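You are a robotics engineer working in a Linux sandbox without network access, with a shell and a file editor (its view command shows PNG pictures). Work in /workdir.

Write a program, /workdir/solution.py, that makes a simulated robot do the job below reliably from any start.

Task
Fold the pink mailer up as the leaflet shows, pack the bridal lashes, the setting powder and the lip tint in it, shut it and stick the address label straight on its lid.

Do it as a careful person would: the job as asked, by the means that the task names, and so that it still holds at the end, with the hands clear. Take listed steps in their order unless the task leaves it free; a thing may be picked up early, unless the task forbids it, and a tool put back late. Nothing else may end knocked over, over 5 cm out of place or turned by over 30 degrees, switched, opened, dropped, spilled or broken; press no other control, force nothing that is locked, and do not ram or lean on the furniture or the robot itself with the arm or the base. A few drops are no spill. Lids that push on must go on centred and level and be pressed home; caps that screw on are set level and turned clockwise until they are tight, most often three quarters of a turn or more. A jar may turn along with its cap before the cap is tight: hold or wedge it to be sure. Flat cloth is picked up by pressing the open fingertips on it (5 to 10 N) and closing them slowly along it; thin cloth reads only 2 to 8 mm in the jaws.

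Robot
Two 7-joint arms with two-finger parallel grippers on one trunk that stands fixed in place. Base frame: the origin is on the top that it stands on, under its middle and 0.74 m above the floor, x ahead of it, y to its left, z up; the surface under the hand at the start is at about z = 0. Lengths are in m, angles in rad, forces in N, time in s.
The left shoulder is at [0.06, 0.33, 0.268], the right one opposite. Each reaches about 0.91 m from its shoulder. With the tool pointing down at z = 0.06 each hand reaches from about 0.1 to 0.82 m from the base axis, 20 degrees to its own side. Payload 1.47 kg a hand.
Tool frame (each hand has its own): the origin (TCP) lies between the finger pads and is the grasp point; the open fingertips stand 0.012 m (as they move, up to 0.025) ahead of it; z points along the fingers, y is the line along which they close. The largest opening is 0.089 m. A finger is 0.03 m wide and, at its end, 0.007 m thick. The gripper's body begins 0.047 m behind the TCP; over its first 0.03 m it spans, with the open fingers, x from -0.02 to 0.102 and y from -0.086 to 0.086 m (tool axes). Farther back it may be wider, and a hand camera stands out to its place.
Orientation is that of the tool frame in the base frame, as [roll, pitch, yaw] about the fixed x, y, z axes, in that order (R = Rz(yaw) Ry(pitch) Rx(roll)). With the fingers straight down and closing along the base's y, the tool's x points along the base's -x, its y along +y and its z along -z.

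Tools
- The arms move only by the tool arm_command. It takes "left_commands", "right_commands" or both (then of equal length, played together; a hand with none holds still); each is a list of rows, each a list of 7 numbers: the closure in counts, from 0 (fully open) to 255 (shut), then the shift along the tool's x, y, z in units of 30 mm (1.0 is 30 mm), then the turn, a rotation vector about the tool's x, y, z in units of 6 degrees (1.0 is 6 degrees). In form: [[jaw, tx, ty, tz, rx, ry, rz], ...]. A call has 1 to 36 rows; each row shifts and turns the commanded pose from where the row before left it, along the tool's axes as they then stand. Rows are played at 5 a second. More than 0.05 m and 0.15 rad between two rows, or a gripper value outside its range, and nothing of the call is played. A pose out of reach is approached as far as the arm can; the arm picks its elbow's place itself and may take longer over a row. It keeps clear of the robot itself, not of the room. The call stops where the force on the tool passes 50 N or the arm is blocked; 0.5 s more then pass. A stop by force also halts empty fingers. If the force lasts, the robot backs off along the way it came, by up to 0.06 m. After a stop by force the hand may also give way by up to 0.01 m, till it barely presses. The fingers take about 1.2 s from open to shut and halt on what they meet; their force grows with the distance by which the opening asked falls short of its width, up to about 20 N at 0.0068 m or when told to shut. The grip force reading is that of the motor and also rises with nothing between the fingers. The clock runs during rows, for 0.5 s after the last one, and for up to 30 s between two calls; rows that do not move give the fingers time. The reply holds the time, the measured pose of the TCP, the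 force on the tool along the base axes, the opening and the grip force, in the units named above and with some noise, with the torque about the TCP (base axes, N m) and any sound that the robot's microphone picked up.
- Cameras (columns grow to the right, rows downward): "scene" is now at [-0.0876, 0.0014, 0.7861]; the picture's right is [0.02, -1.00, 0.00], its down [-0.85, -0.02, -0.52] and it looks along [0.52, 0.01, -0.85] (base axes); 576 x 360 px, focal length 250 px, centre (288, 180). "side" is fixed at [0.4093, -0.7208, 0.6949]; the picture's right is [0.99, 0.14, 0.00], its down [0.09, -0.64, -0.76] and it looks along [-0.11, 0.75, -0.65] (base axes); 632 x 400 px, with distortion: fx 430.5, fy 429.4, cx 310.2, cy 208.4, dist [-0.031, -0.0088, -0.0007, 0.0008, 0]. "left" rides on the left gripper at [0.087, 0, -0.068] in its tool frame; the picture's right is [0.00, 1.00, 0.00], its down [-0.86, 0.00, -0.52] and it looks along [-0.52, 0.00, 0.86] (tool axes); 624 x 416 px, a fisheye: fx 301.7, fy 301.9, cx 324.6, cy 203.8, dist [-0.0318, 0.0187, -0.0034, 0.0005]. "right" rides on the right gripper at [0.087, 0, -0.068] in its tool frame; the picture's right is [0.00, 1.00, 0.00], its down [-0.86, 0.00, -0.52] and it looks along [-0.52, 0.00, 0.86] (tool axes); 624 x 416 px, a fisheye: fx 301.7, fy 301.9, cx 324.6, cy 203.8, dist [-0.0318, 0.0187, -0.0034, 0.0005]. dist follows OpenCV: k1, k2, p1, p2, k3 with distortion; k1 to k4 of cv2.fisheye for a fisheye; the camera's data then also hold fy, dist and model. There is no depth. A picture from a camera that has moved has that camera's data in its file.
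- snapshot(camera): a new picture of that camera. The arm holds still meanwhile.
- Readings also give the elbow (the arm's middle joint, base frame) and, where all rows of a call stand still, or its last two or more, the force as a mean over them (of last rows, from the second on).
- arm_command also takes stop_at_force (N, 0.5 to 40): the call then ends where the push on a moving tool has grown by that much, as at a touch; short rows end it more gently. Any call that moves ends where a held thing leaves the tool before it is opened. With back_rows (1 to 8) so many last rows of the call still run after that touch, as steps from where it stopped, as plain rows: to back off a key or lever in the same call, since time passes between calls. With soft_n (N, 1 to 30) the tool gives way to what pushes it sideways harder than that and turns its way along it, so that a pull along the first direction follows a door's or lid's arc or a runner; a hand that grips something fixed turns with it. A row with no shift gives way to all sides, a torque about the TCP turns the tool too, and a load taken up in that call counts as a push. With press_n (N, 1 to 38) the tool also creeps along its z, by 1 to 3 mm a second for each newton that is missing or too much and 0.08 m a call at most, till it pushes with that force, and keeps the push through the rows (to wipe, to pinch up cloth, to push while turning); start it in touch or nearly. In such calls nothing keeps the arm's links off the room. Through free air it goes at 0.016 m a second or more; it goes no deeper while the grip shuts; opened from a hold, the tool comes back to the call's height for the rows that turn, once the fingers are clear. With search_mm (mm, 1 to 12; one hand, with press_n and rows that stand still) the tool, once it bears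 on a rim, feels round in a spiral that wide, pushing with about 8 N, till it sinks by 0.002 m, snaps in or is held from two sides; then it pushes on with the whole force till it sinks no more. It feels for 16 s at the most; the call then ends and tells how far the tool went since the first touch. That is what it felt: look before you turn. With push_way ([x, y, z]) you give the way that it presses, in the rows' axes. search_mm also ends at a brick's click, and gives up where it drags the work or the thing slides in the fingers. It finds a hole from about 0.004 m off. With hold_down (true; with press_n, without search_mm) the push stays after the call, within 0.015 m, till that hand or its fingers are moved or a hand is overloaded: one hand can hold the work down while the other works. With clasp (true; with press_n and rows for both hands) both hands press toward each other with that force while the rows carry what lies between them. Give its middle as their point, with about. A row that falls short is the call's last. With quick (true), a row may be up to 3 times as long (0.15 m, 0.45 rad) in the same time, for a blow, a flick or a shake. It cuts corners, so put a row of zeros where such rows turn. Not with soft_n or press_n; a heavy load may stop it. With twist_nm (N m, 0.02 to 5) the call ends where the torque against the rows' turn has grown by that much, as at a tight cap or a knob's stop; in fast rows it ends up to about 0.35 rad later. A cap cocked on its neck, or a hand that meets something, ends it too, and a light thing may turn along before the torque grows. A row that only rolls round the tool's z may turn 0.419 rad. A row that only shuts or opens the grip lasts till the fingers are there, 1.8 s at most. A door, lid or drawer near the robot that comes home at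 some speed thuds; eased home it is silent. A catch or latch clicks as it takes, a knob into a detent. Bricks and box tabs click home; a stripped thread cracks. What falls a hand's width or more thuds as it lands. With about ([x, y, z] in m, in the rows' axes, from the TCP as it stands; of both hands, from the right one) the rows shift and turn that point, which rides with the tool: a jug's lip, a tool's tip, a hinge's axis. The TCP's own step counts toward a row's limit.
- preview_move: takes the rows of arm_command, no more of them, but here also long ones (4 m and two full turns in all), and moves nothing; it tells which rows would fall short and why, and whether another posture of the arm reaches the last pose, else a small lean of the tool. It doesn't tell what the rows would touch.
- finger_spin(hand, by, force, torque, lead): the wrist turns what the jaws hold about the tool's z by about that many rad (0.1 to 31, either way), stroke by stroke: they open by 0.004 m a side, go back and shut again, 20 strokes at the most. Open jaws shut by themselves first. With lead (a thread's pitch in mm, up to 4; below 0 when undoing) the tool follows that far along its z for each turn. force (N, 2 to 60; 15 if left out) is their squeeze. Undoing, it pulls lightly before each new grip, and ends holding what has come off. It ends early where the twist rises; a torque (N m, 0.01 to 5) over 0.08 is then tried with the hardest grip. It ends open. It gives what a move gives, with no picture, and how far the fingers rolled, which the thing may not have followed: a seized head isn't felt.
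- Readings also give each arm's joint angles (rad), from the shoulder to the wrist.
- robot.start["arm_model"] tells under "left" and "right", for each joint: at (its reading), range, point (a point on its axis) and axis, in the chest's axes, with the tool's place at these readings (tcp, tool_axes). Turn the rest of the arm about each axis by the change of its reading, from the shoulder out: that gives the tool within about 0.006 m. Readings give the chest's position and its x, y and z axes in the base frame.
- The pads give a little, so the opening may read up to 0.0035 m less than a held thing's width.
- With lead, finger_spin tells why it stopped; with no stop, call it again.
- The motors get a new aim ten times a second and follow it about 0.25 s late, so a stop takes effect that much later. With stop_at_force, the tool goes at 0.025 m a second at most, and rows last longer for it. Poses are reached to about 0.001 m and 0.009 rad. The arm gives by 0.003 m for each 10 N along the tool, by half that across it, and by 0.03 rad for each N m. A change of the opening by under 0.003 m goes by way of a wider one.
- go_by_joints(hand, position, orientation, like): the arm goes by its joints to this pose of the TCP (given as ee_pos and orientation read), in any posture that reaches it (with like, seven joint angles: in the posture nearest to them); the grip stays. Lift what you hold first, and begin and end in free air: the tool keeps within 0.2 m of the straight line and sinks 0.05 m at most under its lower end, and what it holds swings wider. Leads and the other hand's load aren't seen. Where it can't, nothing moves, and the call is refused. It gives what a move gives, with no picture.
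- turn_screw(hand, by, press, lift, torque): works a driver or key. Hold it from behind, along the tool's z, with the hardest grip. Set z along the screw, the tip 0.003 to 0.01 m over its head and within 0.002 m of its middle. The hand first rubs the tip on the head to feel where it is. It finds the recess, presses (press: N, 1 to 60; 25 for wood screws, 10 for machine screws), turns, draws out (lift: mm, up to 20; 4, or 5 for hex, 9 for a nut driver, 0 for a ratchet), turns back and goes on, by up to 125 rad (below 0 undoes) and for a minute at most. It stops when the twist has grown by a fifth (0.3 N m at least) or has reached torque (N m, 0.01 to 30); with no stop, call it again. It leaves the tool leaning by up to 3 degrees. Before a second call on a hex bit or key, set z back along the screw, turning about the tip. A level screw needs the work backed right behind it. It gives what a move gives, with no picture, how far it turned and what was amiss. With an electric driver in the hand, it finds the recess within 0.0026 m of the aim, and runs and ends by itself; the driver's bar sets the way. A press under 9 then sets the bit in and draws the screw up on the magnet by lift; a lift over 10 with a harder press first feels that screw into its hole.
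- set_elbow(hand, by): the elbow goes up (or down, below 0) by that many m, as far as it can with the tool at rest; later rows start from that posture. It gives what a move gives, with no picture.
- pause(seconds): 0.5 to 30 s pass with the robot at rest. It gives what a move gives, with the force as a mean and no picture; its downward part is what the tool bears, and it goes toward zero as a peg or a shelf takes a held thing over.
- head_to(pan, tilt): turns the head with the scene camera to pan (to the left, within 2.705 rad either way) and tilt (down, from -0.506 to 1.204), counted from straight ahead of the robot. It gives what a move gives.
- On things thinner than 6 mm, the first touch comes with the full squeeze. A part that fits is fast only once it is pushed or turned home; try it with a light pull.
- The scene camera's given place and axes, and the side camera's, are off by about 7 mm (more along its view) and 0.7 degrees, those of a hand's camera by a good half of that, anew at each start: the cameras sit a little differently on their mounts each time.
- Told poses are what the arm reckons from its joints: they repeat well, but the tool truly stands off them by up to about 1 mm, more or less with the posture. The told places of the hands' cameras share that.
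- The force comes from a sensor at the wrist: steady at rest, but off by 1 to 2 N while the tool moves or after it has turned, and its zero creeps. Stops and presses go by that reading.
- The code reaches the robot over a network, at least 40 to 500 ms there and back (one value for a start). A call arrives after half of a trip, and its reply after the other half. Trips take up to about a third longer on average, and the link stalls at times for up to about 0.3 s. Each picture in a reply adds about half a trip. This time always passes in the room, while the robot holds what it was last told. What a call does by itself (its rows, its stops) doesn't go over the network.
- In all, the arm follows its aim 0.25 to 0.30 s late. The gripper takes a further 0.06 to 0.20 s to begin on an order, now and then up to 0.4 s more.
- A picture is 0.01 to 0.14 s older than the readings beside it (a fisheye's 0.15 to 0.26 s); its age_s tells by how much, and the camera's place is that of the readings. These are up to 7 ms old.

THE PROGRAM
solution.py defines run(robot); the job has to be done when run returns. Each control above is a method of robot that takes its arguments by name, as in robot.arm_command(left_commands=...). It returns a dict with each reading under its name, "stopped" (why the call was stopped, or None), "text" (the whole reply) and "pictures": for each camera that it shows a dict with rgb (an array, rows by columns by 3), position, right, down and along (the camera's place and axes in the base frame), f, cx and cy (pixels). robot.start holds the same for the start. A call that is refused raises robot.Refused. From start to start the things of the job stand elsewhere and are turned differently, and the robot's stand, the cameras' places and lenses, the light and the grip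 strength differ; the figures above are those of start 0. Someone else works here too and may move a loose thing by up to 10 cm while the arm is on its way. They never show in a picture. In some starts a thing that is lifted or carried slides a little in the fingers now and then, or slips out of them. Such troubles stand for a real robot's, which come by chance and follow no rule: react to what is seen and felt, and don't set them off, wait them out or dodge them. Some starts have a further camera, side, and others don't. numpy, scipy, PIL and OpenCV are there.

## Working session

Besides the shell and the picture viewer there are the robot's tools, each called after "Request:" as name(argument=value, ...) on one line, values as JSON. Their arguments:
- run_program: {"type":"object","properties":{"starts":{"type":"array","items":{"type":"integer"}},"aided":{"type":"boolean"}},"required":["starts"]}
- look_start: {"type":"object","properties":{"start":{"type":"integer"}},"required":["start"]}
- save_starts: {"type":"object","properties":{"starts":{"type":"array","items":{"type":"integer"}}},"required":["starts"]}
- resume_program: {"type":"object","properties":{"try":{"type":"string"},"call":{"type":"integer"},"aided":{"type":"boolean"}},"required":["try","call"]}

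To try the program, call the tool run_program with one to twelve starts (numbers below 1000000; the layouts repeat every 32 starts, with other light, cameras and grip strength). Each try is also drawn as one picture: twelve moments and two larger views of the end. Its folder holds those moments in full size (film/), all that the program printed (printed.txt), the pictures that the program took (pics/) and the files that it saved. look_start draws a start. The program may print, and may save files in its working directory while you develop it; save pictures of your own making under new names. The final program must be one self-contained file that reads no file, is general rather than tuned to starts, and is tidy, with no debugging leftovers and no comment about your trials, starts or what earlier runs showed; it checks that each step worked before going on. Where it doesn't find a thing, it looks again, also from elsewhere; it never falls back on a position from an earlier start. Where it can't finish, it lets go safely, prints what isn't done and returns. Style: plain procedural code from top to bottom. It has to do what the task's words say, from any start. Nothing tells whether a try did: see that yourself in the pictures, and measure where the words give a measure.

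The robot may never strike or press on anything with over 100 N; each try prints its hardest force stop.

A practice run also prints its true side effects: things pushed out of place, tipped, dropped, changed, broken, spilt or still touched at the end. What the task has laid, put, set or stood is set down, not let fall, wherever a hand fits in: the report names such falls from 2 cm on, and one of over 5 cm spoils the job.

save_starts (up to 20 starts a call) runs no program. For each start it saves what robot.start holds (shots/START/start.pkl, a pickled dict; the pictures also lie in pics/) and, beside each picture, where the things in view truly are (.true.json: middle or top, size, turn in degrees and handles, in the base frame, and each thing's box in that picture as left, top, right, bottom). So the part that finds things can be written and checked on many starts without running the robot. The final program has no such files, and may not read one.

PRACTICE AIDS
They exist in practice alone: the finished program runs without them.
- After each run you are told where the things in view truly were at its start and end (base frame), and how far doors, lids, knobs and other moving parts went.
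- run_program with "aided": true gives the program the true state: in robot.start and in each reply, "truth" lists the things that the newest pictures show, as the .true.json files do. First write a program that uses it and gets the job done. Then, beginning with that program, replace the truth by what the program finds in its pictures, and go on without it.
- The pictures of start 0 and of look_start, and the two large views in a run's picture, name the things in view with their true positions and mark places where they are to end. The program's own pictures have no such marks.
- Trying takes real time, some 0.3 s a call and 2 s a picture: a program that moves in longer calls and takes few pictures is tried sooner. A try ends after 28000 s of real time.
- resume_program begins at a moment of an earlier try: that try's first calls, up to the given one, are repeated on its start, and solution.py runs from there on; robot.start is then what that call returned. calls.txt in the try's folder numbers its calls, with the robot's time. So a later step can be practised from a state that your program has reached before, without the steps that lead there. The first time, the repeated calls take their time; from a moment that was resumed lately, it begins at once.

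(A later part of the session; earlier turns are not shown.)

```bash
cd /workdir && cat dev/core.py dev/main.py
```

```text
import re
from collections import defaultdict
from contextlib import suppress

import cv2
import numpy as np
from scipy import ndimage
from scipy.spatial.transform import Rotation

HANDS = ('left', 'right')
SIDES = (1, -1)
LEFTWARD = {'left': 1, 'right': -1}
SHOULDER = {'left': np.array([60.0, 330.0, 268.0]), 'right': np.array([60.0, -330.0, 268.0])}
FINGERS_DOWN = np.diag([1.0, -1.0, -1.0])
UP = np.array([0.0, 0.0, 1.0])
OPEN = 88.8
TIP = (0, 0, 25)
ROOM_CORNER = np.array([-500, -800, 0])
FRONT_CREASE, BACK_CREASE = np.array([0, -51.5, 1.5]), np.array([0, 51.5, 1.5])
HAND_BALLS = np.array([(0, 0, 8, 20), (0, 30, -35, 25), (0, -30, -35, 25), (0, 0, -75, 52), (-35, 0, -100, 30), (89, 0, -80, 28),
                       (0, 0, -160, 45), (0, 0, -240, 55)], float)
POWDER, LASHES, TINT, LABEL = 'setting powder', 'bridal lashes', 'lip tint', 'address label'
SIZE = {POWDER: (56, 56, 17), LASHES: (100, 50, 17), TINT: (105, 24, 19), LABEL: (89, 44, 0)}
TOP = {POWDER: 21, LASHES: 21, TINT: 23, LABEL: 76}

S = {'aim': {}, 'gap': {}, 'table': {}, 'things': {}, 'room': np.full((1, 1, 1), 99.0), 'packed': [], 'clicked': False,
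     'carrier': None, 'load': None, 'labeller': None, 'retreat': None, 'reviewed': None}
M = defaultdict(float)


class Failed(Exception):
    pass


def expect(condition, trouble):
    if not condition:
        raise Failed(trouble)


# ---------------------------------------------------------------- geometry

def turn(axis, degrees):
    if isinstance(axis, str):
        axis = np.eye(3)['xyz'.index(axis)]
    return cv2.Rodrigues(np.radians(degrees) * np.array(axis, float))[0]


def heading(degrees):
    return np.array([np.cos(np.radians(degrees)), np.sin(np.radians(degrees)), 0.0])


def bearing(vector):
    return np.degrees(np.arctan2(vector[..., 1], vector[..., 0]))


def wrap(degrees, period=360):
    return (degrees + period / 2) % period - period / 2


def mailer_place():
    return np.array([M['x'], M['y'], M['yaw']])


def mailer_axes():
    return turn('z', M['yaw'])


def to_base(points):
    return np.asarray(points, float) @ mailer_axes().T + (M['x'], M['y'], 0)


def to_mailer(points):
    return (np.asarray(points, float) - (M['x'], M['y'], 0)) @ mailer_axes()


def squared(yaw):
    """The nearest yaw at which the mailer lies square across the robot's front."""
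    return yaw - wrap(yaw - 90, 180)


def hand_on(side):
    """The hand on the mailer's right (+1) or left (-1)."""
    return 'left' if side * heading(M['yaw'])[1] > 0 else 'right'


def side_of(hand):
    return 1 if hand_on(1) == hand else -1


def partner(hand):
    return HANDS[hand == 'left']


def nearer_hand(name):
    return HANDS[int(S['things'][name][0][1] < 0)]


def tool(azimuth, pitch=0, roll=0):
    """Tool axes with the camera toward the azimuth; pitch swings the fingers that way, roll to its left."""
    return turn('z', azimuth) @ FINGERS_DOWN @ turn('y', pitch) @ turn('x', roll)


def at(point, axes, spot=TIP):
    """The pose that puts a spot of the tool on a point of the mailer's frame."""
    axes = mailer_axes() @ axes
    return to_base(point) - axes @ np.array(spot, float), axes


def swung(where, pivot, axis, degrees):
    """A pose turned about an axis of the mailer's frame."""
    rotation = mailer_axes() @ turn(axis, degrees) @ mailer_axes().T
    return to_base(pivot) + rotation @ (where[0] - to_base(pivot)), rotation @ where[1]


def ahead(gap):
    """How far the fingertips stand ahead of the TCP at an opening."""
    return np.sqrt(55 ** 2 - (gap / 2 - 9) ** 2) - 29.3


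# ---------------------------------------------------------------- motion

def note(reply):
    S['reply'] = reply
    S['clicked'] |= 'click' in reply.get('text', '')
    return reply


def pose(hand):
    reply = S['reply']
    return 1000 * np.array(reply[hand + '_ee_pos']), Rotation.from_euler('xyz', reply[hand + '_orientation']).as_matrix()


def force(hand):
    return np.array(S['reply'].get(hand + '_mean force', S['reply'][hand + '_force']))


def opening(hand):
    return 1000 * S['reply'][hand + '_opening']


def wait(seconds):
    note(S['robot'].pause(seconds=seconds))


def line(start, end, step=45.0, swing=0.14):
    shift = end[0] - start[0]
    spin = Rotation.from_matrix(start[1].T @ end[1]).as_rotvec()
    count = max(1, int(np.ceil(max(np.linalg.norm(shift) / step, np.linalg.norm(spin) / swing) - 1e-6)))
    return [(start[0] + shift * k / count, start[1] @ Rotation.from_rotvec(spin * k / count).as_matrix(), *end[2:])
            for k in range(1, count + 1)]


def way_back(hand, path):
    """The way that a stopped hand came, backward from where it stands."""
    reached = np.argmin([abs(balls(where) - balls(pose(hand))).sum() for where in path])
    return path[:max(reached, 1)][::-1]


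def play(ways, step=45.0, **options):
    """Moves the hands through their waypoints (position, axes[, opening]). Tells whether they got through."""
    paths, starts, S['retreat'] = {}, dict(S['aim']), None
    for hand, way in ways.items():
        paths[hand], gap = [], S['gap'][hand]
        for start, end in zip([S['aim'][hand]] + way, way):
            gap = end[2] if len(end) > 2 else gap
            paths[hand] += line(start, (*end[:2], gap), step)
    first, length = 0, max(len(path) for path in paths.values())
    while first < length:
        commands = {}
        for hand, path in paths.items():
            rows = commands[hand + '_commands'] = []
            for k in range(first, min(length, first + 36)):
                position, axes, S['gap'][hand] = path[min(k, len(path) - 1)]
                before, frame = S['aim'][hand]
                rows.append([float(np.clip(255 * (1 - S['gap'][hand] / OPEN), 0, 255))]
                            + (frame.T @ (position - before) / 30).tolist()
                            + (Rotation.from_matrix(frame.T @ axes).as_rotvec(degrees=True) / 6).tolist())
                S['aim'][hand] = (position, axes)
        reply = note(S['robot'].arm_command(**commands, **options))
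        cut = re.search(r'(?:stopped|out of reach).*?row (\d+)', reply['text'])
        first += int(cut.group(1)) if cut else 36
        if cut or reply['stopped']:
            settle(*HANDS if reply['stopped'] else paths)
            if 'left the tool' not in reply['text']:
                S['retreat'] = {hand: way_back(hand, [starts[hand]] + path[:first]) for hand, path in paths.items()}
                return False
        elif 'press_n' in options:
            for hand in paths:
                S['aim'][hand] = shifted(pose(hand), -force(hand) / [2, 2, 3])
    return True


def move(ways, **options):
    expect(play(ways, **options), 'a hand was stopped on its way')


def shifted(where, by):
    return where[0] + np.array(by, float), where[1]


def nudge(hand, by, **options):
    return play({hand: [shifted(S['aim'][hand], by)]}, **options)


def settle(*hands):
    """Takes the measured pose of hands in free air as their aim."""
    for hand in hands:
        S['aim'][hand] = pose(hand)


def wrist(where):
    return where[0] - 247 * where[1][:, 2]


def twist_and_lean(hand, where):
    """Splits an attitude into a turn about the vertical, within the wrist's range, and a lean."""
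    along = where[1][:, 2]
    axis = np.cross(-UP, along)
    lean = axis / (np.linalg.norm(axis) + 1e-12) * np.arccos(np.clip(-along[2], -1, 1))
    ways = [where[0] - SHOULDER[hand], wrist(where) - SHOULDER[hand], Rotation.from_rotvec(-lean).apply(where[1][:, 0])]
    return np.unwrap(bearing(np.array(ways)) + (0, 17 * LEFTWARD[hand], 0), period=360)[-1], lean


def balls(where):
    return where[0] + HAND_BALLS[:, :3] @ where[1].T


def clearance(points):
    return ndimage.map_coordinates(S['room'], np.moveaxis(points - ROOM_CORNER, -1, 0) / 10, order=1, mode='nearest')


def spare_reach(hand, wrists):
    distance = np.linalg.norm(wrists - SHOULDER[hand], axis=-1)
    apart = np.linalg.norm((wrists - SHOULDER[partner(hand)])[..., :2], axis=-1)
    return np.minimum.reduce([distance - 222, 655 - distance, apart - 240])


def spare(hand, where):
    return min(spare_reach(hand, wrist(where)), *clearance(balls(where)) - HAND_BALLS[:, 3])


def clear_of(other, where):
    """The pose, shifted level as far as it takes to keep clear of the other hand."""
    away = (balls(where) - balls(other)).mean(0) * [1, 1, 0]
    for shift in range(0, 150, 5):
        moved = shifted(where, shift * away / np.linalg.norm(away))
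        if (np.linalg.norm(balls(moved)[:, None] - balls(other), axis=2) - HAND_BALLS[:, 3] - HAND_BALLS[:, 3:]).min() > 25:
            break
    return moved


def route(hand, goal, height, other=None):
    """Waypoints up to a height that clears the mailer, across round the arm's own base, and down to the goal."""
    start, foot = S['aim'][hand], SHOULDER[hand] * [1, 1, 0]
    ends = [np.hstack([where[0] - foot, bearing(where[0] - foot), *twist_and_lean(hand, where)]) for where in (start, goal)]
    wound = ends[0][3] + LEFTWARD[hand] * np.clip(np.degrees(S['reply'][hand + '_joint angles'][6]), -90, 90)
    ends[0][4] = wound + wrap(ends[0][4] - wound)
    change, nearest = ends[1] - ends[0], min(225, *(np.hypot(*end[:2]) for end in ends))
    count = max(np.linalg.norm(change[:3]) / 42, abs(change[3]) / 10, np.linalg.norm([np.radians(change[4]), *change[5:]]) / 0.13)
    card = to_base(np.vstack([outline[1] for outline in folded(M).values()]))
    across = []
    for x, y, z, way, twist, *lean in np.linspace(*ends, 2 + int(count)):
        where = foot + max(np.hypot(x, y), nearest) * heading(way) + z * UP, Rotation.from_rotvec(lean).as_matrix() @ tool(twist)
        for centre, radius in zip(balls(where), HAND_BALLS[:, 3] + 10):
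            under = card[np.linalg.norm((card - centre)[:, :2], axis=1) < radius, 2]
            height = max(height, under.max(initial=0) + radius + z - centre[2])
        across.append(where)
    across = [(np.maximum(position, (-np.inf, -np.inf, height)), axes) for position, axes in across]
    for k, where in enumerate(across[1:-1], 1):
        out = heading(bearing(where[0] - foot))
        where = shifted(where, out * max(range(-120, 81, 10), key=lambda by: min(spare(hand, shifted(where, by * out)), 15) - abs(by) / 8))
        across[k] = clear_of(other, where) if other else where
    return across[:1] + [(*where, *goal[2:]) for where in across[1:]] + [goal]


def elbow_swing(hand):
    """How far the elbow stands off the upright plane through shoulder and wrist."""
    return abs((1000 * np.array(S['reply'][hand + '_elbow']) - SHOULDER[hand]) @ heading(bearing(wrist(pose(hand)) - SHOULDER[hand]) + 90))


def travel(goals, height=130):
    idle = [S['aim'][hand] for hand in HANDS if hand not in goals]
    done = play({hand: route(hand, goal, height, *idle) for hand, goal in goals.items()})
    settle(*goals)
    expect(done, 'an arm could not get to its place')
    for hand in goals:
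        if elbow_swing(hand) > 130 and abs(S['reply'][hand + '_joint angles'][2]) < 1.4:
            note(S['robot'].set_elbow(hand=hand, by=0.15))


def straighten(hand):
    """Untwists an arm whose upper link has wound round on the way."""
    joints = S['reply'][hand + '_joint angles']
    if abs(joints[2]) > 0.6 or elbow_swing(hand) > 80:
        position, axes = pose(hand)
        radial = np.radians(bearing(wrist((position, axes)) - SHOULDER[hand]))
        twist, mirror = radial - np.radians(twist_and_lean(hand, (position, axes))[0]), -LEFTWARD[hand]
        like = [mirror * radial, joints[1] * np.cos(joints[2]), 0, joints[3], 0, joints[5], mirror * twist]
        note(S['robot'].go_by_joints(hand=hand, position=(position / 1000).tolist(), like=like,
                                     orientation=Rotation.from_matrix(axes).as_euler('xyz').tolist()))
        settle(hand)


def hold(hand, against=(0, 0, 0), push=30):
    """Presses the card down under the fingertips, by stages, leaning against the push to come."""
    wanted, stiffness = force(hand) + mailer_axes() @ against + push * UP, 3
    for _ in range(16):
        excess = force(hand) - wanted
        if abs(excess).max() < 3.5:
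            break
        step = np.clip(excess / (4, 4, stiffness), -2.5, 2.5)
        move({hand: [shifted(S['aim'][hand], step)] * 3})
        if step[2] < -2:
            stiffness = max(stiffness, (wanted + excess - force(hand))[2] / step[2])
    expect(excess[2] > -push / 2, 'the fingers found nothing to press on')


def let_up(hand, by=20):
    play({hand: [shifted(pose(hand), UP * by)]})
    settle(hand)



# ---------------------------------------------------------------- the job

def withdraw():
    """Backs out of a stopped move, puts back what a hand carries, lets go of the mailer and takes both hands up and aside."""
    load, S['load'], S['carrier'] = S['load'], None, None
    if S['retreat']:
        play(S['retreat'])
    if load and opening(load[0]) > 10:
        travel({load[0]: shifted(load[1], 75 * UP)})
        set_down(*load)
    for hand in HANDS:
        where = pose(hand)
        if where[0][2] < 240 and hand != S['labeller']:
            play({hand: [(*where, max(opening(hand), 24)), shifted(where, 20 * UP - 30 * where[1][:, 2])]})
    for hand in HANDS:
        park(hand, height=260)


def attempt(aim, step, *arguments):
    """Runs a step, up to three times. Tells whether it worked."""
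    for _ in range(3):
        try:
            step(*arguments)
            return True
        except (Failed, S['robot'].Refused) as trouble:
            print(f'Trying to {aim}: {trouble}.')
        with suppress(Failed, S['robot'].Refused):
            withdraw()
    return False


def plan():
    """The steps of the job. Which wall is creased first depends on whether the lid lies toward the robot or away from it."""
    if hand_on(1) == 'left':
        side = -1
        creasing = [('raise the front wall', raise_front, -side), ('crease the back wall', lever_back, side)]
    else:
        side = side_of(HANDS[int(M['y'] < 0)])
        creasing = [('crease the back wall', lift_lid, side), ('crease the front wall', lever_front, side),
                    ('raise the front wall', raise_front, -side)]
    return [*creasing, ('raise the back wall', push_back, side), ('lock one side', make_side, side), ('lock the other side', make_side, -side),
            *[(f'pack the {name}', pack, name) for name in (POWDER, LASHES, TINT)],
            ('fold one wing', fold_wing, side), ('fold the other wing', fold_wing, -side), ('bend the tuck flap', bend_tuck, -side),
            ('shut the lid', close_lid, side), ('make room for the label', present_lid), ('take the label', take_label),
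            ('lay the label on', lay_label), ('press the label down', press_label)]


def run(robot):
    S['robot'] = robot
    note(robot.start)
    settle(*HANDS)
    S['gap'] = {hand: opening(hand) for hand in HANDS}
    if not attempt('find the things', survey):
        print('Nothing is done.')
        return
    steps = plan()
    while steps and attempt(*steps[0]):
        steps.pop(0)
    S['labeller'] = None
    attempt('clear the hands', withdraw)
    print('Not done: ' + ', '.join(step[0] for step in steps) + '.' if steps else 'The mailer is folded, packed, shut and labelled.')
```

```bash
cd /workdir && cat dev/room.py dev/fold.py
```

```text
# ---------------------------------------------------------------- the room on the table

def park(hand, y=None, height=130):
    """Takes a hand high up beside the mailer, with its camera on it."""
    y = M['y'] if y is None else y
    position = np.array([np.clip(M['x'], 270, 400), y + 250 * LEFTWARD[hand], 260])
    if np.linalg.norm(position - S['aim'][hand][0]) > 45:
        travel({hand: (position, tool(bearing(position - (M['x'], y, 0))), OPEN * (hand != S['labeller']))}, height)
        straighten(hand)


def review(*creases):
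    """Parks the free hands and finds the mailer again."""
    for hand in HANDS:
        if hand != S['carrier']:
            park(hand)
    if S['reviewed'] is not S['reply']:
        locate(*creases)
        S['reviewed'] = S['reply']


def look_from(*stands, middle=0):
    """Views of both hands from mirrored stands (x, y, z, azimuth, pitch)."""
    views = []
    for x, y, z, azimuth, pitch in stands:
        travel({hand: (np.array([x, middle + side * y, z], float), tool(side * azimuth, pitch), OPEN) for hand, side in zip(HANDS, SIDES)})
        views += look(*HANDS)
    return views


def search(names, views):
    """Finds things in the views, and looks from more places while one is missing."""
    for stand in ((320, 360, 250, 0, 15), (230, 560, 250, 25, 10), (250, 170, 220, -30, 0), (130, 570, 220, 70, 10), (400, 470, 220, 60, 5), None):
        missing = []
        for name in names:
            found = find(views, name, TOP[name], S['things'][TINT][0] if name == POWDER and TINT in S['things'] else None)
            if found:
                S['things'][name] = found
            else:
                missing.append(name)
        if not missing:
            return
        if stand:
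            views += look_from(stand)
    raise Failed(f'the {missing[0]} was not found')


def survey():
    """Finds everything, learns how the cameras sit from the flat blank, and maps the free room."""
    views = look_from((320, 360, 250, 0, 15), (230, 560, 250, 25, 10))
    scene = look('scene')
    expect(find_blank(scene[0]) > 0.6, 'the flat mailer was not found')
    near = look_from((290, 150, 200, -25, 5), (310, 250, 260, 85, 0), middle=M['y']) + scene
    fit(near + views[:2], {'x': 30, 'y': 30, 'yaw': 10, **{(camera, k): (4 if k < 3 else 2) * (1 if camera in HANDS else 2)
                                                           for camera in S['table'] for k in range(6)}})
    expect(bareness(near) < 0.03, 'the mailer did not lie still')
    views += near
    search((LABEL, LASHES, TINT, POWDER), views)
    map_room(views)


def map_room(views):
    """Notes where the table ends, and how far each place above it is from the nearest obstacle."""
    x, y, z = np.meshgrid(*(np.arange(low, high + 1, 10.0) for low, high in zip(ROOM_CORNER, (1100, 800, 400))), indexing='ij', sparse=True)

    def outside(name, back, length, width):
        centre, yaw = S['things'][name]
        local = (x - centre[0] + 1j * (y - centre[1])) * np.exp(-1j * np.radians(yaw))
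        return np.maximum(abs(local.real) - length / 2, abs(local.imag - back) - width / 2)

    tray, feeder = outside(TINT, 0, 160, 260), outside(LABEL, 50, 120, 140)
    robot = (np.hypot(x, y) < 52) & (z < 65) | (abs(y) < 25) & (x > -30 - z / 8) & (x < np.where(z < 125, 75, 55 - z / 8))
    robot |= np.hypot(x - 60, abs(y) - 330) < np.where(z < 180, 64, 115)
    votes = sum(from_above(view, view['green'] | (silhouette(view, M) > 0), (300, 0, 0), 800, 10).T for view in views)
    taken = ndimage.binary_opening(votes < 1.3, np.ones((4, 4)))[..., None] & ~ndimage.binary_dilation(robot[..., :1], iterations=2)
    taken &= np.minimum(tray, feeder) > 20
    far = x[(x > 330) & (taken[:, abs(y.ravel()) < 200].mean(1, keepdims=True) > 0.15) | (x > 600)].min() - 5
    if heading(M['yaw'])[1] < 0:
        # The mailer's lid points to the leaflet, which leans away from it.
        height, S['edge'] = np.maximum(55 * taken, np.minimum(28 * np.cumsum(taken & (x > far), 0), 270)), np.inf
    else:
        height, S['edge'] = 55 * (taken & (x < far - 10)), far
    solid = (z < height) | (tray < 4) & (z < 25) | (feeder < 4) & (z < 85) | robot & (z > 15)
    S['room'] = ndimage.distance_transform_edt(~solid, 10) - 5


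def placed(points, places):
    """Points of the mailer's frame in the base frame, for many places (x, y, yaw) of the mailer."""
    flat = (points @ [1, 1j, 0]) * np.exp(1j * np.radians(places[..., 2:])) + places[..., :1] + 1j * places[..., 1:2]
    return np.stack(np.broadcast_arrays(flat.real, flat.imag, points[:, 2]), -1)


def hand_margin(hand, way, places, gripping=False):
    """How much reach, wrist turn and room a hand has to spare along a way that rides with the mailer."""
    margin, twist = np.inf, LEFTWARD[hand] * 17
    for where in way:
        wrists = placed(to_mailer([wrist(where)]), places)[..., 0, :]
        out = wrists - SHOULDER[hand]
        distance, radial = np.linalg.norm(out, axis=-1), bearing(out) - places[..., 2] + M['yaw']
        wound = twist_and_lean(hand, where)[0] - radial
        twist = wound if gripping else twist + wrap(wound - twist)
        dip = np.radians(np.interp(distance, (300, 500, 660), (65, 56, 37))) - np.arcsin(out[..., 2] / distance)
        forearm = np.stack([np.cos(dip) * np.cos(np.radians(radial)), np.cos(dip) * np.sin(np.radians(radial)), -np.sin(dip)], -1)
        forearm = forearm @ where[1][:, :2]
        last_joint = abs(twist + wrap(bearing(forearm) - twist))
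        dodge = np.linalg.norm(forearm, axis=-1) * np.sin(np.radians(np.clip(last_joint - 175, -90, 90)))
        turning = np.interp(LEFTWARD[hand] * twist, (-360, -163, -155, 160, 192, 197, 360), (-400, 0, 14, 14, 4, 0, -400))
        room = (clearance(placed(to_mailer(balls(where)), places)) - HAND_BALLS[:, 3]).min(-1)
        margin = np.minimum(margin, np.minimum.reduce([spare_reach(hand, wrists), turning, 13 - 45 * dodge, room]))
    return margin


def table_margin(points, places):
    return S['edge'] - placed(np.array([(x, y, 0) for x, y in points]), places)[..., 0].max(-1)


def card_margin(bends, places):
    return np.min([clearance(placed(outline[1], places)).min(-1) for outline in folded({**M, **bends}).values()], axis=0) - 5


def way_to_room(grips, needs, pressed=((0, -15),), bends=(), facing=None):
    """The places by which the gripping hands can slide the mailer to the nearest one with room for the next step.

    There the hands can go the needed ways, the pressed points are over the table, and the card can bend.
    """
    start, facing = mailer_place(), facing or squared(M['yaw'])
    spans = (24, 22, 12 if abs(wrap(M['yaw'] - facing)) < 60 else 36)
    places = start + np.stack(np.meshgrid(*(np.arange(-n, n + 1) for n in spans), indexing='ij'), -1) * (10, 10, 5)
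    passing = np.minimum.reduce([card_margin({}, places), table_margin([(0, 20)], places)]
                                + [hand_margin(hand, [where], places, True) for hand, where in grips.items()])
    askew = abs(wrap(places[..., 2] - facing))
    margin = np.minimum.reduce([passing, table_margin(pressed, places), 5 * (55 - askew), places[..., 0] - 120]
                               + [card_margin(bend, places) for bend in bends]
                               + [hand_margin(hand, way, places) for hand, way in needs])
    toll, cost = 1 + np.minimum(passing - 8, 0) ** 2 / 4, np.full(margin.shape, 1e6)
    cost[spans] = 0
    strides = np.linalg.norm(np.indices((3, 3, 3)) - 1, axis=0)
    for _ in range(2 * max(spans)):
        cost = np.minimum(cost, ndimage.grey_erosion(cost, structure=-strides, mode='nearest') + toll)
    worth = np.minimum(margin, 12) - (askew / 22) ** 2 - np.maximum(cost, cost[passing > 8].min(initial=1e6)) / 8
    cells = [np.array(np.unravel_index(worth.argmax(), cost.shape))]
    if margin[spans] > min(margin[tuple(cells[0])] - 3, 6):
        return []
    cost = np.pad(cost, 1, constant_values=1e6)
    while tuple(cells[-1]) != spans:
        around = cost[tuple(slice(k, k + 3) for k in cells[-1])] + strides
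        cells.append(cells[-1] - 1 + np.unravel_index(around.argmin(), around.shape))
    return [places[tuple(cell)] for cell in cells[::-1]]


def along(hands, path):
    """The ways of hands that ride with the mailer through a row of places."""
    return {hand: [(placed(to_mailer([position]), place)[0], turn('z', place[2] - M['yaw']) @ axes) for place in path]
            for hand, (position, axes) in S['aim'].items() if hand in hands}


def slide(hands, path):
    move(along(hands, path))
    M['x'], M['y'], M['yaw'] = path[-1]


def make_room(needs, *more, **options):
    """Slides the mailer in the carrier's grip to where the ways, each given with the side of its hand, have room."""
    hand = S['carrier']
    needs = [(hand_on(side), way) for side, way in needs]
    if M['front'] > 45:
        needs.append((partner(hand), [front_grip(-side_of(hand))]))
    path = way_to_room({hand: S['aim'][hand]}, needs, *more, **options)
    if path:
        park(partner(hand), (min if hand == 'left' else max)(place[1] for place in path))
        slide([hand], path)
        check_grip()
        review()


# ---------------------------------------------------------------- holding the mailer

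def outward(side, pitch=0, lean=0):
    """Tool axes with the camera toward a side; the hand leans toward the mailer's front."""
    return tool(90 - 90 * side, pitch, lean * side)


def check_grip():
    expect(1.5 < opening(S['carrier']) < 10, 'the card is not in the fingers')


def let_go(hand, gap=40, back=45):
    grip = S['aim'][hand]
    move({hand: [(*grip, gap), shifted(grip, -back * grip[1][:, 2])]})
    settle(hand)


def release():
    hand, S['carrier'] = S['carrier'], None
    if hand:
        let_go(hand, 24 if S['packed'] else 40)


def on_blank(side, y):
    return at((55 * side, y, 6), tool(-90))


def front_grip(side, offset=0, pitch=-20):
    return at(FRONT_CREASE + (offset * side, 0, 38), outward(side, pitch))


def grip_front(side, *manner):
    """Makes the hand on that side the carrier: it pinches the front wall."""
    hand = hand_on(side)
    if S['carrier'] != hand:
        release()
        review('front')
        upright = front_grip(side, *manner)
        grip = swung(swung(upright, FRONT_CREASE, 'x', M['base']), BACK_CREASE, 'x', -M['base'])
        travel({hand: (*shifted(grip, -50 * grip[1][:, 2]), 24 if S['packed'] else 66)})
        S['carrier'] = hand
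        move({hand: [grip, (*grip, 0), upright]})
        check_grip()
        M.update(front=90, base=0)


# ---------------------------------------------------------------- folding

def raise_flap(worker, crease, length, rest, angles, lean):
    """Folds a flap over till it sets. Under a flat one the two fingers work their way one after the other."""
    out, side, gap, rise = np.sign(crease[1]), side_of(worker), 44, 8
    half, level = gap / 2 + 2.3, np.zeros(3)

    def behind(angle, lap, inset=0, pitch=0, roll=0, yaw=0):
        axes = tool(-90, out * pitch) @ turn('z', out * side * yaw) @ turn('x', side * roll)
        edge = (0, out * (length - inset + half * np.sin(np.radians(abs(yaw)))), -1.5)
        spot = (16 * out, 0, ahead(gap) - lap + half * np.tan(np.radians(roll)))
        return at(crease + turn('x', out * angle) @ edge + level, axes, spot)

    if rest > 15:
        travel({worker: (*behind(rest, 16, -5), gap)})
        hold(partner(worker), (0, -3 * out, 0))
    else:
        beside = behind(0, 0, -5, yaw=3)
        travel({worker: (*shifted(beside, 5 * UP), gap)})
        nudge(worker, -11 * UP, step=2, stop_at_force=5)
        level[2] = pose(worker)[0][2] - beside[0][2] + 0.4
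        expect(abs(level[2]) < 3, 'the fingers did not meet the table beside the flap')
        hold(partner(worker), (0, -3 * out, 0))
        move({worker: [behind(0, 0, -1, yaw=3)]})
        roll, lifted = np.degrees(np.arcsin(rise / 2 / half)), np.degrees(rise / length)
        way = [behind(0, 0, yaw=3)] * 6 + [behind(0, 0, roll=roll * k / 4, yaw=3) for k in range(1, 5)]
        way += [behind(0, 0, roll=roll, yaw=yaw) for yaw in (0, -3, -3)]
        way += [behind(lifted * (1 + k), rise, roll=roll * (1 - k), yaw=-3) for k in (0.5, 1)]
        way += [behind(angle, rise) for angle in np.linspace(2 * lifted, 35, 7)[1:]]
        move({worker: way}, press_n=7, push_way=[float(out), 0, 0])
        rest = 35
    way = [behind(a, max(10, 8 + (a - 35) / 6), 3 * (a < 45), lean * max(a - 35, 0) / 62) for a in (25, 35, 45, 60, 75, 90) if a > rest]
    way += [behind(a, 0, 17, lean) for a in angles]
    move({worker: way})
    wait(7)
    move({worker: way[-2::-1]})
    let_up(partner(worker))
    settle(worker)


def raise_front(side):
    review('front')
    travel({hand_on(side): (*on_blank(side, 22), 0)})
    raise_flap(hand_on(-side), FRONT_CREASE - (45 * side, 0, 0), 68.8, M['front'], (105, 120, 132, 142), 25)
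    M['front'] = 80
    review('front')
    expect(M['front'] > 70, 'the front wall does not stand')


def raise_tuck(side):
    """Stands the tuck flap up as a handle."""
    travel({hand_on(-side): (*at((-60 * side, 140, 6), tool(-90, -12)), 0)})
    raise_flap(hand_on(side), np.array([28 * side, 220.1, 1.5]), 61.9, M['tuck'], (105, 118), 12)
    M['tuck'] = 68
    review('tuck')
    expect(M['tuck'] > 50, 'the tuck flap does not stand')


def tuck_grip(side, back, base=0):
    """The pose that holds the tuck flap with the back wall and the base swung up so far."""
    attitude = turn('x', -14)
    root = FRONT_CREASE + turn('x', base) @ ((20 * side, 103, 0) + turn('x', back) @ (0, 168.6, 0))
    return at(root + attitude @ (0, 0, 30), attitude @ outward(side, -15))


def grip_tuck(side):
    """Makes the hand on that side the carrier: it pinches the tuck flap."""
    hand = hand_on(side)
    if S['carrier'] != hand:
        review('back', 'tuck')
        if M['back'] + M['tuck'] < 38:
            raise_tuck(side)
        M['back'] *= M['back'] > 8
        grip = tuck_grip(side, M['back'])
        travel({hand: (*shifted(grip, -45 * grip[1][:, 2]), 50 if M['back'] + M['tuck'] > 60 else 80)})
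        S['carrier'] = hand
        move({hand: [grip, (*grip, 0)]})
        check_grip()
        M['tuck'] = 76 - M['back']


def lift_lid(side):
    """Draws the blank out by its tuck flap and creases the back wall by swinging the lid up."""
    lifter, holder = hand_on(side), hand_on(-side)
    grip_tuck(side)
    make_room([(side, [tuck_grip(side, 50), tuck_grip(side, 100)]), (-side, [on_blank(-side, -58)])], bends=[{'back': 100, 'tuck': -24}])
    travel({holder: (*on_blank(-side, -58), 0)})
    hold(holder, (0, -2, 0))
    move({lifter: [tuck_grip(side, angle) for angle in range(10, 101, 10) if angle > M['back']]})
    wait(6)
    move({lifter: [tuck_grip(side, angle) for angle in (90, 80, 70, 58, 45)]})
    M.update(back=45, tuck=31)
    let_up(holder, 60)
    check_grip()


def lever_front(side):
    """Starts the front wall's crease by lifting the base, with the lid, by the tuck flap."""
    lifter, holder = hand_on(side), hand_on(-side)
    grip_tuck(side)
    at_front = [at((45 * side, y, z), tool(-90, pitch)) for y, z, pitch in ((-136, 10, 0), (-105, 48, -10), (-70, 48, -22))]
    make_room([(side, [tuck_grip(side, 35, 60)]), (side, at_front), (side, [front_grip(side, 55, -5)]),
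               (-side, [on_blank(-side, -71), on_blank(-side, 22)])], bends=[{'base': 30, 'back': 75}])
    travel({holder: (*on_blank(-side, -71), 0)})
    hold(holder, (0, -2, 0))
    move({lifter: [tuck_grip(side, np.interp(base, (0, 60), (45, 35)), base) for base in range(10, 61, 10)]})
    wait(4)
    move({lifter: [tuck_grip(side, 40, 45), tuck_grip(side, 45, 25)]})
    let_up(holder, 60)
    move({lifter: [tuck_grip(side, 45, 12), tuck_grip(side, 45)]})
    check_grip()
    release()
    M.update(front=25, back=45, tuck=15)
    review('back', 'lid', 'tuck', 'front')
    expect(M['back'] > 22 and M['front'] > 10, 'the creases have not set')


def lever_back(side):
    """Creases the back wall by swinging the base up by its front wall."""
    lifter, holder = hand_on(side), hand_on(-side)

    def on_back():
        return at((-55 * side, 90, 7), outward(-side, 0, -5))

    def raised(*angles):
        return [swung(swung(S['aim'][lifter], FRONT_CREASE, 'x', 0.67 * angle), BACK_CREASE, 'x', -angle) for angle in angles]

    grip_front(side, 55, -5)
    make_room([(side, raised(34, 68)), (-side, [on_back()])], [(-55 * side, 70)], [{'back': 12}, {'back': 28}])
    up, down, home = raised(11, 22, 33, 44, 55, 68), raised(58, 46, 34), raised(22, 10, 0)
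    travel({holder: (*on_back(), 0)})
    hold(holder, push=27)
    move({lifter: up})
    wait(2)
    move({lifter: down})
    let_up(holder, 100)
    move({lifter: home})
    M['back'] = 27
    check_grip()
    review('back')
    expect(M['back'] > 18, 'the back wall is not creased')


def push_back(side):
    """Pushes the lid up by the root of its wing, then presses the creased back wall far over, so that it springs back to upright."""
    holder, worker = hand_on(-side), hand_on(side)

    def on_base(forward=0, above=0):
        return at((-70 * side, -28 - forward, 5 + above), tool(-90, -17), (16, 0, 25))

    def behind(x, radius, angle, lean, lap=0, above=0):
        axes = tool(90, -lean, side * np.interp(x, (0, 100), (0, 10)))
        position, axes = at(BACK_CREASE + (x * side, 0, above) + turn('x', angle) @ (0, radius, -1.5), axes, (-16, 0, 25 - lap))
        # The hand is edge-on beside the lid, and it crosses the wing's crease with its leading corner raised.
        return position, axes @ turn('z', side * (-90 if lap else 20 * (x > 0)))

    def pushing():
        rest = min(M['back'], 68)
        way = [behind(104, 180, rest - 2 - rest ** 2 / 600, 8, 30)]
        way += [behind(104, 155, angle, np.interp(angle, (45, 60, 75, 90), (8, 10, 14, 22)), lap)
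                for angle, lap in zip(np.linspace(rest + 5, 90, 5), (30, 24, 20, 18, 18))]
        way += [behind(*p) for p in ((98, 128, 98, 22), (60, 115, 100, 22), (-10, 90, 100, 22))]
        return way + [behind(-55, *p) for p in ((69, 103, 22, 0, 13), (69, 116, 22, 0, 11), (69, 130, 24, 0, 7), (60, 143, 26), (58, 152, 27))]

    def leaving():
        return [behind(-55, 56, a, 26) for a in (152, 135, 115, 95, 65)] + [behind(-10, 90, 35, 24, 1), behind(20, 140, 28, 15, 1)]

    review('back', 'lid')
    if M['back'] > 79:
        return
    grip_front(side, 55, -5)
    make_room([(side, pushing() + leaving()), (-side, [on_base(), on_base(15, 40), on_base(50, 200)])],
              [(-70 * side, -28), (-55 * side, -28)], [{'back': angle} for angle in (120, 148)])
    if M['back'] < 40:
        # The lid still outweighs the base, so the front wall stays in the grip till the base is held.
        move({worker: [swung(S['aim'][worker], FRONT_CREASE, 'x', 18)]})
    else:
        release()
        review('front', 'back')
    travel({holder: (*on_base(), 0)})
    hold(holder, (0, -3, 0))
    release()
    travel({worker: (*pushing()[0], 0)})
    free = force(worker)
    move({worker: pushing()[1:]}, step=15)
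    expect((force(worker) - free)[2] > 5, 'the lid slipped off the fingers')
    let_up(holder, 12)
    play({holder: [on_base(15, 40), on_base(45, 140), on_base(50, 200)]})
    nudge(worker, mailer_axes() @ (0, 1, -12), step=5)
    for _ in range(5):
        if (force(worker) - free)[2] < 27:
            nudge(worker, -3 * UP, step=1.5)
    M.update({'front': 75, 'back': 86, 'lid': -25, ('back ear', 1): -24, ('back ear', -1): -24})
    park(holder)
    wait(5)
    move({worker: leaving()})
    settle(worker)
    review('front', 'back', 'lid')
    expect(M['back'] > 79, 'the back wall does not stand')


def behind_ear(side, wall, angle, reach=37, clear=0):
    """The pose that pushes the ear of the back (+1) or front (-1) wall to an angle. A wall that is still loose gives way."""
    sine, cosine = heading(angle)[1::-1]
    give = np.interp(angle, (0, 90, 170), (0, 0.6, 2)) * (wall > 0 and M['outer', -side] < 45)
    off = 1.5 + (5 if wall > 0 else 8) * abs(cosine) + clear
    point = (side * (90 + reach * cosine + off * max(0, sine)), wall * (51.5 - reach * sine + off * cosine + give),
             np.interp(angle, (30, 150), (28 if wall > 0 else 22, 17)))
    lean = np.interp(angle, (30, 150), (0, 25 if wall > 0 else -10))
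    return at(point, outward(side, np.interp(angle, (10, 70, 150), (-40 if wall > 0 else -25, -25, -15)), lean), (-16, 0, 25))


def ear_way(side, wall):
    start = ((-40, 64, 22), (-40, 33, 22), (-25, 35, 5)) if wall > 0 else ((0, 58, 20), (0, 37, 20))
    way = [behind_ear(side, wall, *p) for p in start] + [behind_ear(side, wall, a) for a in (0, 30, 60, 90, 120, 145, 160, 170)]
    return [shifted(way[1], 40 * side * heading(M['yaw'])) if wall > 0 else way[0]] + way[1:]


def fold_ears(side):
    worker = hand_on(side)
    make_room([(side, ear_way(side, 1)[::2] + ear_way(side, -1)[::3])], [(88 * side, -10), (0, -15)])
    travel({worker: (*ear_way(side, 1)[0], 0)})
    for wall, name in ((1, 'back ear'), (-1, 'front ear')):
        move({worker: ear_way(side, wall)})
        wait(4)
        move({worker: [behind_ear(side, wall, a) for a in (150, 120, 90, 60)] + [behind_ear(side, wall, 30, 70)]})
        M[name, side] = 90


def right_back_wall(side):
    """Pushes the back wall upright again by the lid's edge, since folding its ear leans it out."""
    def pushing():
        return [at((45 * side, y, z), tool(-90, 5), (16, 0, 25)) for y, z in ((225, 125), (200, 140), (170, 165), (120, 188), (70, 195))]

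    make_room([(side, pushing())])
    way = pushing()
    travel({hand_on(side): (*way[0], 0)})
    move({hand_on(side): way})
    move({hand_on(side): way[:1:-1] + [shifted(way[1], 35 * UP)]})


def roll_side(side):
    """Tilts the mailer to get under a side flap, raises it and rolls it over the ears till its tab is at the slot."""
    holder, worker = hand_on(-side), hand_on(side)
    loose = M['outer', -side] < 45
    far = 236.4 if loose else 94.8
    tilt = np.degrees(np.arcsin(65 / (far + 93.3)))

    def tilted(share, lean):
        return swung(swung(grip, FRONT_CREASE, 'x', lean * loose), (-far * side, 0, 1.5), 'y', -side * tilt * share)

    def under(share, angle, clear=0):
        x, z, _ = (far + 93.3) * heading(tilt * share) + 143 * heading(angle)
        return at((side * (x - far + clear), -5, z), tool(-90, 0, -20 * side), (0, 13 * side, -10))

    def over(x, z, gap, lean):
        return (*at((side * x, -3, z), tool(-90, 0, -lean * side), (0, gap / 2 * side, ahead(gap))), gap)

    def wedge(z, span, gap=15):
        return over(94.8 - span, z, gap, -np.degrees((gap - span) / (71 - z)))

    make_room([(side, [under(1, tilt - 4, 25), under(0, 55), over(58, 70, 40, 20), over(55, 19, 40, 0), wedge(24, 5)])],
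              [(88 * side, -10), (0, -15), (-far * side, 0)])
    grip = S['aim'][holder]
    travel({worker: (*shifted(under(1, tilt - 4, 25), 70 * UP), 0)})
    move({holder: [tilted(0, 10), tilted(1, 10)]})
    check_grip()
    move({worker: [under(1, tilt - 4, 25), under(1, tilt - 4, 5)]})
    steps = ((1, tilt + 4, 10), (1, 30, 10), (0.67, 37, 10), (0.33, 45, 10), (0, 55, 10), (0, 65, 5), (0, 76, 0), (0, 88, 0))
    move({worker: [under(share, angle) for share, angle, _ in steps], holder: [tilted(share, lean) for share, _, lean in steps]})
    check_grip()
    move({worker: [over(*p) for p in ((90, 108, 15, 20), (78, 104, 30, 20), (66, 96, 40, 20), (59, 84, 40, 20), (58, 70, 40, 20),
                                      (57, 55, 40, 15), (56, 42, 40, 8), (55, 32, 40, 0), (55, 19, 40, 0))]
          + [wedge(*p) for p in ((19, 32, 32), (20, 24, 25), (22, 18, 20), (24, 12), (24, 12), (24, 12))]})
    move({worker: [wedge(*p) for p in ((26, 10), (27, 8), (27, 6), (24, 5), (18, 6), (17, 10), (18, 14))]}, step=1)
    let_go(worker, 30, 72)
    M.update({(name, side): 90 for name in ('outer', 'top', 'inner')})


def press_tab(side):
    worker = hand_on(side)
    move({worker: [(*at((88 * side, -5, 92), tool(-90)), 0), at((88 * side, -5, 77), tool(-90))]})
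    move({worker: [S['aim'][worker]] * 8}, press_n=14)
    let_up(worker)


def make_side(side):
    grip_front(-side)
    if M['front ear', side] < 45:
        fold_ears(side)
    if M['outer', -side] < 45:
        right_back_wall(side)
    S['clicked'] = False
    roll_side(side)
    press_tab(side)
    M['back'] = 86
    review('lid')
    expect(S['clicked'], 'the side wall did not click home')
```

```bash
cd /workdir && cat dev/shut.py
```

```text
# ---------------------------------------------------------------- packing

def sight(name):
    """Looks at a thing from close by with the nearer hand. Tells that hand, and the thing's top centre and yaw."""
    for swing in (0, 40, -40):
        hand, centre = nearer_hand(name), S['things'][name][0]
        out = (centre - SHOULDER[hand]) * [1, 1, 0]
        radial = np.clip(bearing(out), *((-55, 100) if hand == 'left' else (-100, 55)))
        stand = SHOULDER[hand] * [1, 1, 0] + max(np.linalg.norm(out), 200) * heading(radial) + 190 * UP
        park(partner(hand), (min if hand == 'left' else max)(stand[1], M['y']))
        travel({hand: (stand, tool(radial + swing, 8), OPEN)})
        straighten(hand)
        found = find(look(hand), name, TOP[name], centre)
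        if found:
            S['things'][name] = found
            return hand, *found
    search([name], look('scene'))
    return nearer_hand(name), *S['things'][name]


def grip_for(hand, name, top, yaw):
    """The most upright grip across an item that the arm can reach: its pitch and pose."""
    radial = bearing(top - SHOULDER[hand])
    length, width, height = SIZE[name]
    for pitch in sorted(range(-36, 37, 3), key=abs):
        for quarter in (0, 90) if length == width else (0,):
            axes = tool(radial + wrap(yaw + quarter - radial, 180), pitch)
            lift = 3 + 16 * np.sin(np.radians(abs(pitch))) - height
            grip = top + lift * UP - ahead(width) * axes[:, 2], axes
            if spare_reach(hand, wrist(grip)) > 6:
                return pitch, grip
    raise Failed(f'the {name} is out of reach')


def set_down(hand, where, width):
    move({hand: [shifted(where, 75 * UP), shifted(where, 8 * UP)]})
    expect(opening(hand) > width - 6, 'it slipped out of the fingers')
    move({hand: [shifted(where, -0.5 * UP)]}, step=3)
    S['load'] = None
    move({hand: [(*S['aim'][hand], width + 8), shifted(S['aim'][hand], 90 * UP)]})


def pick_up(name):
    """Grips an item, after a last look from just above it. Tells the hand, its pitch, and the item's top centre in the tool's frame."""
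    width = SIZE[name][1]
    hand, top, yaw = sight(name)
    for _ in range(3):
        travel({hand: (*shifted(grip_for(hand, name, top, yaw)[1], 35 * UP), OPEN)}, 0)
        views, before = look(hand), top
        top, yaw = S['things'][name] = find(views, name, TOP[name], top) or (top, yaw)
        expect(shows(*views, name, top), 'it is no longer there')
        if np.linalg.norm(top - before) < 11:
            top = (top + before) / 2
            break
    pitch, grip = grip_for(hand, name, top, yaw)
    move({hand: [(*S['aim'][hand], width + 24), shifted(grip, 25 * UP), grip, (*grip, 0)]})
    expect(abs(opening(hand) - width) < 7, 'the fingers missed it')
    S['load'] = hand, grip, width
    return hand, pitch, grip[1].T @ (top - grip[0])


def pack(name):
    """Lays an item in the middle of the mailer, on top of those already in it."""
    length, width, height = SIZE[name]
    hand, place = nearer_hand(name), (0, 4, 3 + height + sum(SIZE[other][2] for other in S['packed']))

    def ease(where):
        return hand_margin(hand, [where], mailer_place())

    def inside(pitch, spot=(0, 0, 5)):
        return max((at(place, tool(azimuth, pitch), spot) for azimuth in ((-90,) if length == width else (0, 180))), key=ease)

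    pitch = grip_for(hand, name, *S['things'][name])[0]
    if ease(inside(pitch)) < 6:
        grip_front(side_of(S['carrier'] or hand))
        make_room([(side_of(hand), [inside(pitch)])])
    release()
    review('lid')
    hand, pitch, spot = pick_up(name)
    travel({hand: shifted(inside(pitch, spot), (100 - place[2]) * UP)})
    held = find(look(hand), name, 100, to_base(place))
    slid = np.clip((held[0] - to_base((0, 4, 100))) @ S['aim'][hand][1][:, 0], -25, 25) if held else 0
    set_down(hand, inside(pitch, spot + (slid * (abs(slid) > 8), 0, 0)), width)
    move({hand: [(*shifted(S['aim'][hand], 30 * UP), OPEN)]})
    expect(shows(*look(hand), name, to_base(place)), 'it is not seen in the mailer')
    S['packed'].append(name)


# ---------------------------------------------------------------- shutting

def lid_hinge():
    return BACK_CREASE + turn('x', M['back']) @ (0, 68.9, 0)


def fold_wing(side):
    """Sweeps a wing of the open lid round with one finger and pinches it flat against the lid till it sets."""
    worker = hand_on(side)

    def finger(out, forward, gap):
        slope = M['back'] + M['lid']
        point = lid_hinge() + turn('x', slope - 90) @ (side * (82 + out), -forward, 52)
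        return (*at(point, turn('x', slope - 82) @ outward(side, -45), (-16, side * gap / 2, ahead(gap))), gap)

    grip_front(-side)
    make_room([(side, [finger(95, -30, 56), finger(17, 61, 72), finger(-34, 5, 0)])])
    travel({worker: finger(95, -30, 56)})
    way = [finger(*p) for p in ((49, -30, 56), (49, -6, 56), (45, 31, 60), (33, 52, 68), (17, 61, 72), (0, 62, 74), (-15, 52, 66),
                                (-26, 39, 54), (-32, 29, 40), (-34, 20, 25), (-34, 9, 8), (-34, 5, 0))]
    move({worker: way})
    wait(7)
    pinched = opening(worker)
    move({worker: way[-3:3:-1] + [finger(60, 61, 72)]})
    settle(worker)
    expect(pinched > 6, 'the wing was not caught')
    M['wing', side] = 100
    review('lid')


def bend_tuck(side):
    """Pinches the tuck flap and pushes the lid back under it till its crease sets."""
    worker = hand_on(side)

    def pinch(slope, upright):
        attitude = turn('x', upright - 90)
        return at(lid_hinge() + turn('x', slope) @ (20 * side, 99.7, 0) + attitude @ (0, 0, 30), attitude @ outward(side, -15))

    grip_front(-side)
    make_room([(side, [pinch(M['back'] + M['lid'], 85), pinch(35, 107), pinch(12, 129)])], bends=[{'lid': 12 - M['back'], 'tuck': 115}])
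    way = [pinch(*p) for p in np.linspace((M['back'] + M['lid'], 85), (12, 129), 6)]
    travel({worker: (*shifted(way[0], mailer_axes() @ (0, 18, 50)), 80)})
    move({worker: [shifted(way[0], mailer_axes() @ (0, 18, 0)), (*way[0], 0)]})
    expect(opening(worker) > 1.5, 'the tuck flap was not caught')
    move({worker: way[1:]})
    wait(7)
    expect(opening(worker) > 1.5, 'the tuck flap slipped out of the fingers')
    move({worker: [pinch(30, 124), pinch(48, 119)]})
    let_go(worker, 50, 50)
    nudge(worker, mailer_axes() @ (110 * side, 0, 20))
    M.update(lid=-39, tuck=66)


def close_lid(side):
    """While one hand holds a side wall down, the other lays the lid over, steers the tuck flap in and presses it home."""
    holder, worker = hand_on(-side), hand_on(side)

    def on_wall():
        return at((-89 * side, 8, 78), outward(-side, -19), (-16, 0, ahead(50)))

    def tip_at(y, z, lean=0):
        return at((0, y, z), outward(side, -8, lean), (16, 0, 25))

    def on_lid(angle, above=3):
        return tip_at(*((0, 55, 70.4) + turn('x', angle) @ (0, 84, -above))[1:])

    review('lid')
    if M['lid'] < 0:
        grip_front(side)
        make_room([(side, [tip_at(160, 112), tip_at(-74, 130, 12)]), (-side, [on_wall()])], [(0, -45), (-95 * side, -20)])
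    travel({holder: (*on_wall(), 50)})
    hold(holder, push=22)
    release()
    travel({worker: (*tip_at(160, 112), 0)})
    move({worker: [tip_at(125, 130), tip_at(95, 147), on_lid(90, 7), on_lid(110, 6), on_lid(130, 5), on_lid(150), on_lid(174)]})
    wait(8)
    move({worker: [on_lid(150), on_lid(130, 8), tip_at(-50, 150, 12), tip_at(-74, 130, 12)]})
    move({worker: [tip_at(y, z, 12) for y, z in ((-64, 110), (-55, 104), (-45, 101), (-41, 98), (-41, 86), (-41, 74))]}, step=8)
    move({worker: [tip_at(-62, 85, 10), tip_at(-52, 135), tip_at(-10, 135)]})
    move({worker: [tip_at(-12, 110), tip_at(-24, 92), tip_at(-33, 78), tip_at(-37, 72), tip_at(-39, 69)]}, step=12)
    wait(3)
    let_up(worker, 60)
    park(worker, height=220)
    let_up(holder)
    M.update({'back': 90, 'lid': 90, 'tuck': 90, ('wing', 1): 90, ('wing', -1): 90})
    review('lid')
    expect(M['lid'] > 84, 'the lid does not stay shut')


# ---------------------------------------------------------------- labelling

def label_grip(end, centre, yaw, droop=0):
    """The pose of a level hand on one end of a label's free edge; droop swings the other end down."""
    axes = tool(yaw + 90 - 90 * end, 0, 90 * end) @ turn('z', -droop * end)
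    return centre + 29.5 * end * heading(yaw) - axes @ (-15, 0, 33), axes


def over_lid(end, height):
    return label_grip(end, to_base((0, 4, 72 + height)), M['yaw'], 10)


def on_label(side, x, z, gap=20):
    """The pose of the hand on that side with its fingertips on the label's middle line."""
    return (*at((x * side, 4, z), outward(side), (0, 0, ahead(20))), gap)


def present_lid():
    """Slides the shut mailer between both hands to where a level hand can get over its lid."""
    holder = nearer_hand(LABEL)
    end, sides = LEFTWARD[holder], {hand: side_of(hand) for hand in HANDS}

    def beside(clear):
        return {hand: (*at((side * (110.8 + clear), 0, 35), outward(sides['right'])), 50) for hand, side in sides.items()}

    review()
    held = over_lid(end, 22)
    needs = [(holder, [held, shifted(held, -50 * held[1][:, 2]), shifted(held, 30 * held[1][:, 0])]),
             (partner(holder), [on_label(-end, 48, 72)])]
    path = way_to_room(beside(10), needs, [(-60, -30), (60, -30)], facing=90 if holder == 'left' else 40)
    if path:
        travel(beside(12))
        move({hand: [where] for hand, where in beside(-1).items()}, step=4)
        slide(HANDS, path)
        move({hand: [where, shifted(where, 70 * UP)] for hand, where in beside(12).items()})
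        # The hands go back together, since the turn may have crossed the arms.
        move(along(HANDS, path[::-1]))
        review('lid')


def take_label():
    """Peels the label off its feeder from one end."""
    if S['labeller']:
        return
    hand, centre, yaw = sight(LABEL)
    end, stand = LEFTWARD[hand], S['aim'][hand]
    grip = label_grip(end, centre, yaw)
    aside = 35 * heading(yaw - 90) if np.linalg.norm(wrist(grip) - SHOULDER[hand]) < 610 else 26 * end * heading(yaw)
    travel({hand: (*shifted(grip, aside), 20)}, 160)
    move({hand: [grip, (*grip, 0)]})
    way = [label_grip(end, centre + rise * UP, yaw, droop) for rise, droop in ((0.5, 4), (1, 8), (2, 12), (3, 16), (5, 20), (40, 20))]
    move({hand: way}, step=5)
    move({hand: [label_grip(end, centre + aside + 70 * UP, yaw)]})
    S['labeller'] = hand
    travel({hand: stand}, 160)
    left_behind = find(look(hand), LABEL, TOP[LABEL], centre)
    if left_behind and np.linalg.norm(left_behind[0] - centre) < 25:
        S['labeller'] = None
    expect(S['labeller'], 'it stayed on its feeder')


def label_line(hand, height):
    """Looks how far the label over the lid is off the lid's middle line, and by how many degrees it is turned."""
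    side = LEFTWARD[hand]
    travel({hand: on_label(side, 35, 160, OPEN)})
    points = max((to_mailer(points) for points in patches(*look(hand), LABEL, height)), default=np.zeros((0, 3)),
                 key=lambda points: (abs(points[:, :2]) < 45).all(1).sum())
    expect(len(points) > 2000, 'the label is not seen over the lid')
    along = (side * points[:, 0]).max() - side * points[:, 0]
    slope, offset = np.polyfit(*points[(along > 9) & (along < 52), :2].T, 1)
    return offset, np.degrees(np.arctan(slope))


def lay_label():
    """One hand holds the label straight over the lid, and the other presses its free end on."""
    holder = S['labeller']
    expect(holder, 'it is no longer in the fingers')
    presser, end = partner(holder), LEFTWARD[holder]
    travel({holder: over_lid(end, 45)}, 170)
    offset, skew = label_line(presser, 100)
    held = shifted(swung(over_lid(end, 22), (0, offset, 0), 'z', -skew), mailer_axes() @ (0, np.clip(4 - offset, -10, 0), 0))
    move({holder: [shifted(held, 23 * UP), held]}, step=6)
    move({presser: [on_label(-end, 48, 80)]})
    move({presser: [on_label(-end, 48, 70)] * 2}, step=2)
    held, S['labeller'] = shifted(held, 4 * UP), None
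    move({holder: [(*held, 8), shifted(held, mailer_axes() @ (25 * end, 0, 0))]}, step=5)
    nudge(holder, mailer_axes() @ (80 * end, -20, 40))
    let_up(presser, 25)


def press_label():
    presser = partner(nearer_hand(LABEL))
    side = LEFTWARD[presser]
    park(partner(presser))
    travel({presser: on_label(side, 25, 97)}, 0)
    for x in (25, 0, -28):
        move({presser: [on_label(side, x, 97), on_label(side, x, 78)]})
        move({presser: [on_label(side, x, 69)] * 2}, step=3)
        move({presser: [on_label(side, x, 97)]})
    offset, skew = label_line(presser, 72)
    expect(abs(offset) < 20 and abs(skew) < 6, 'it does not lie straight on the lid')
```

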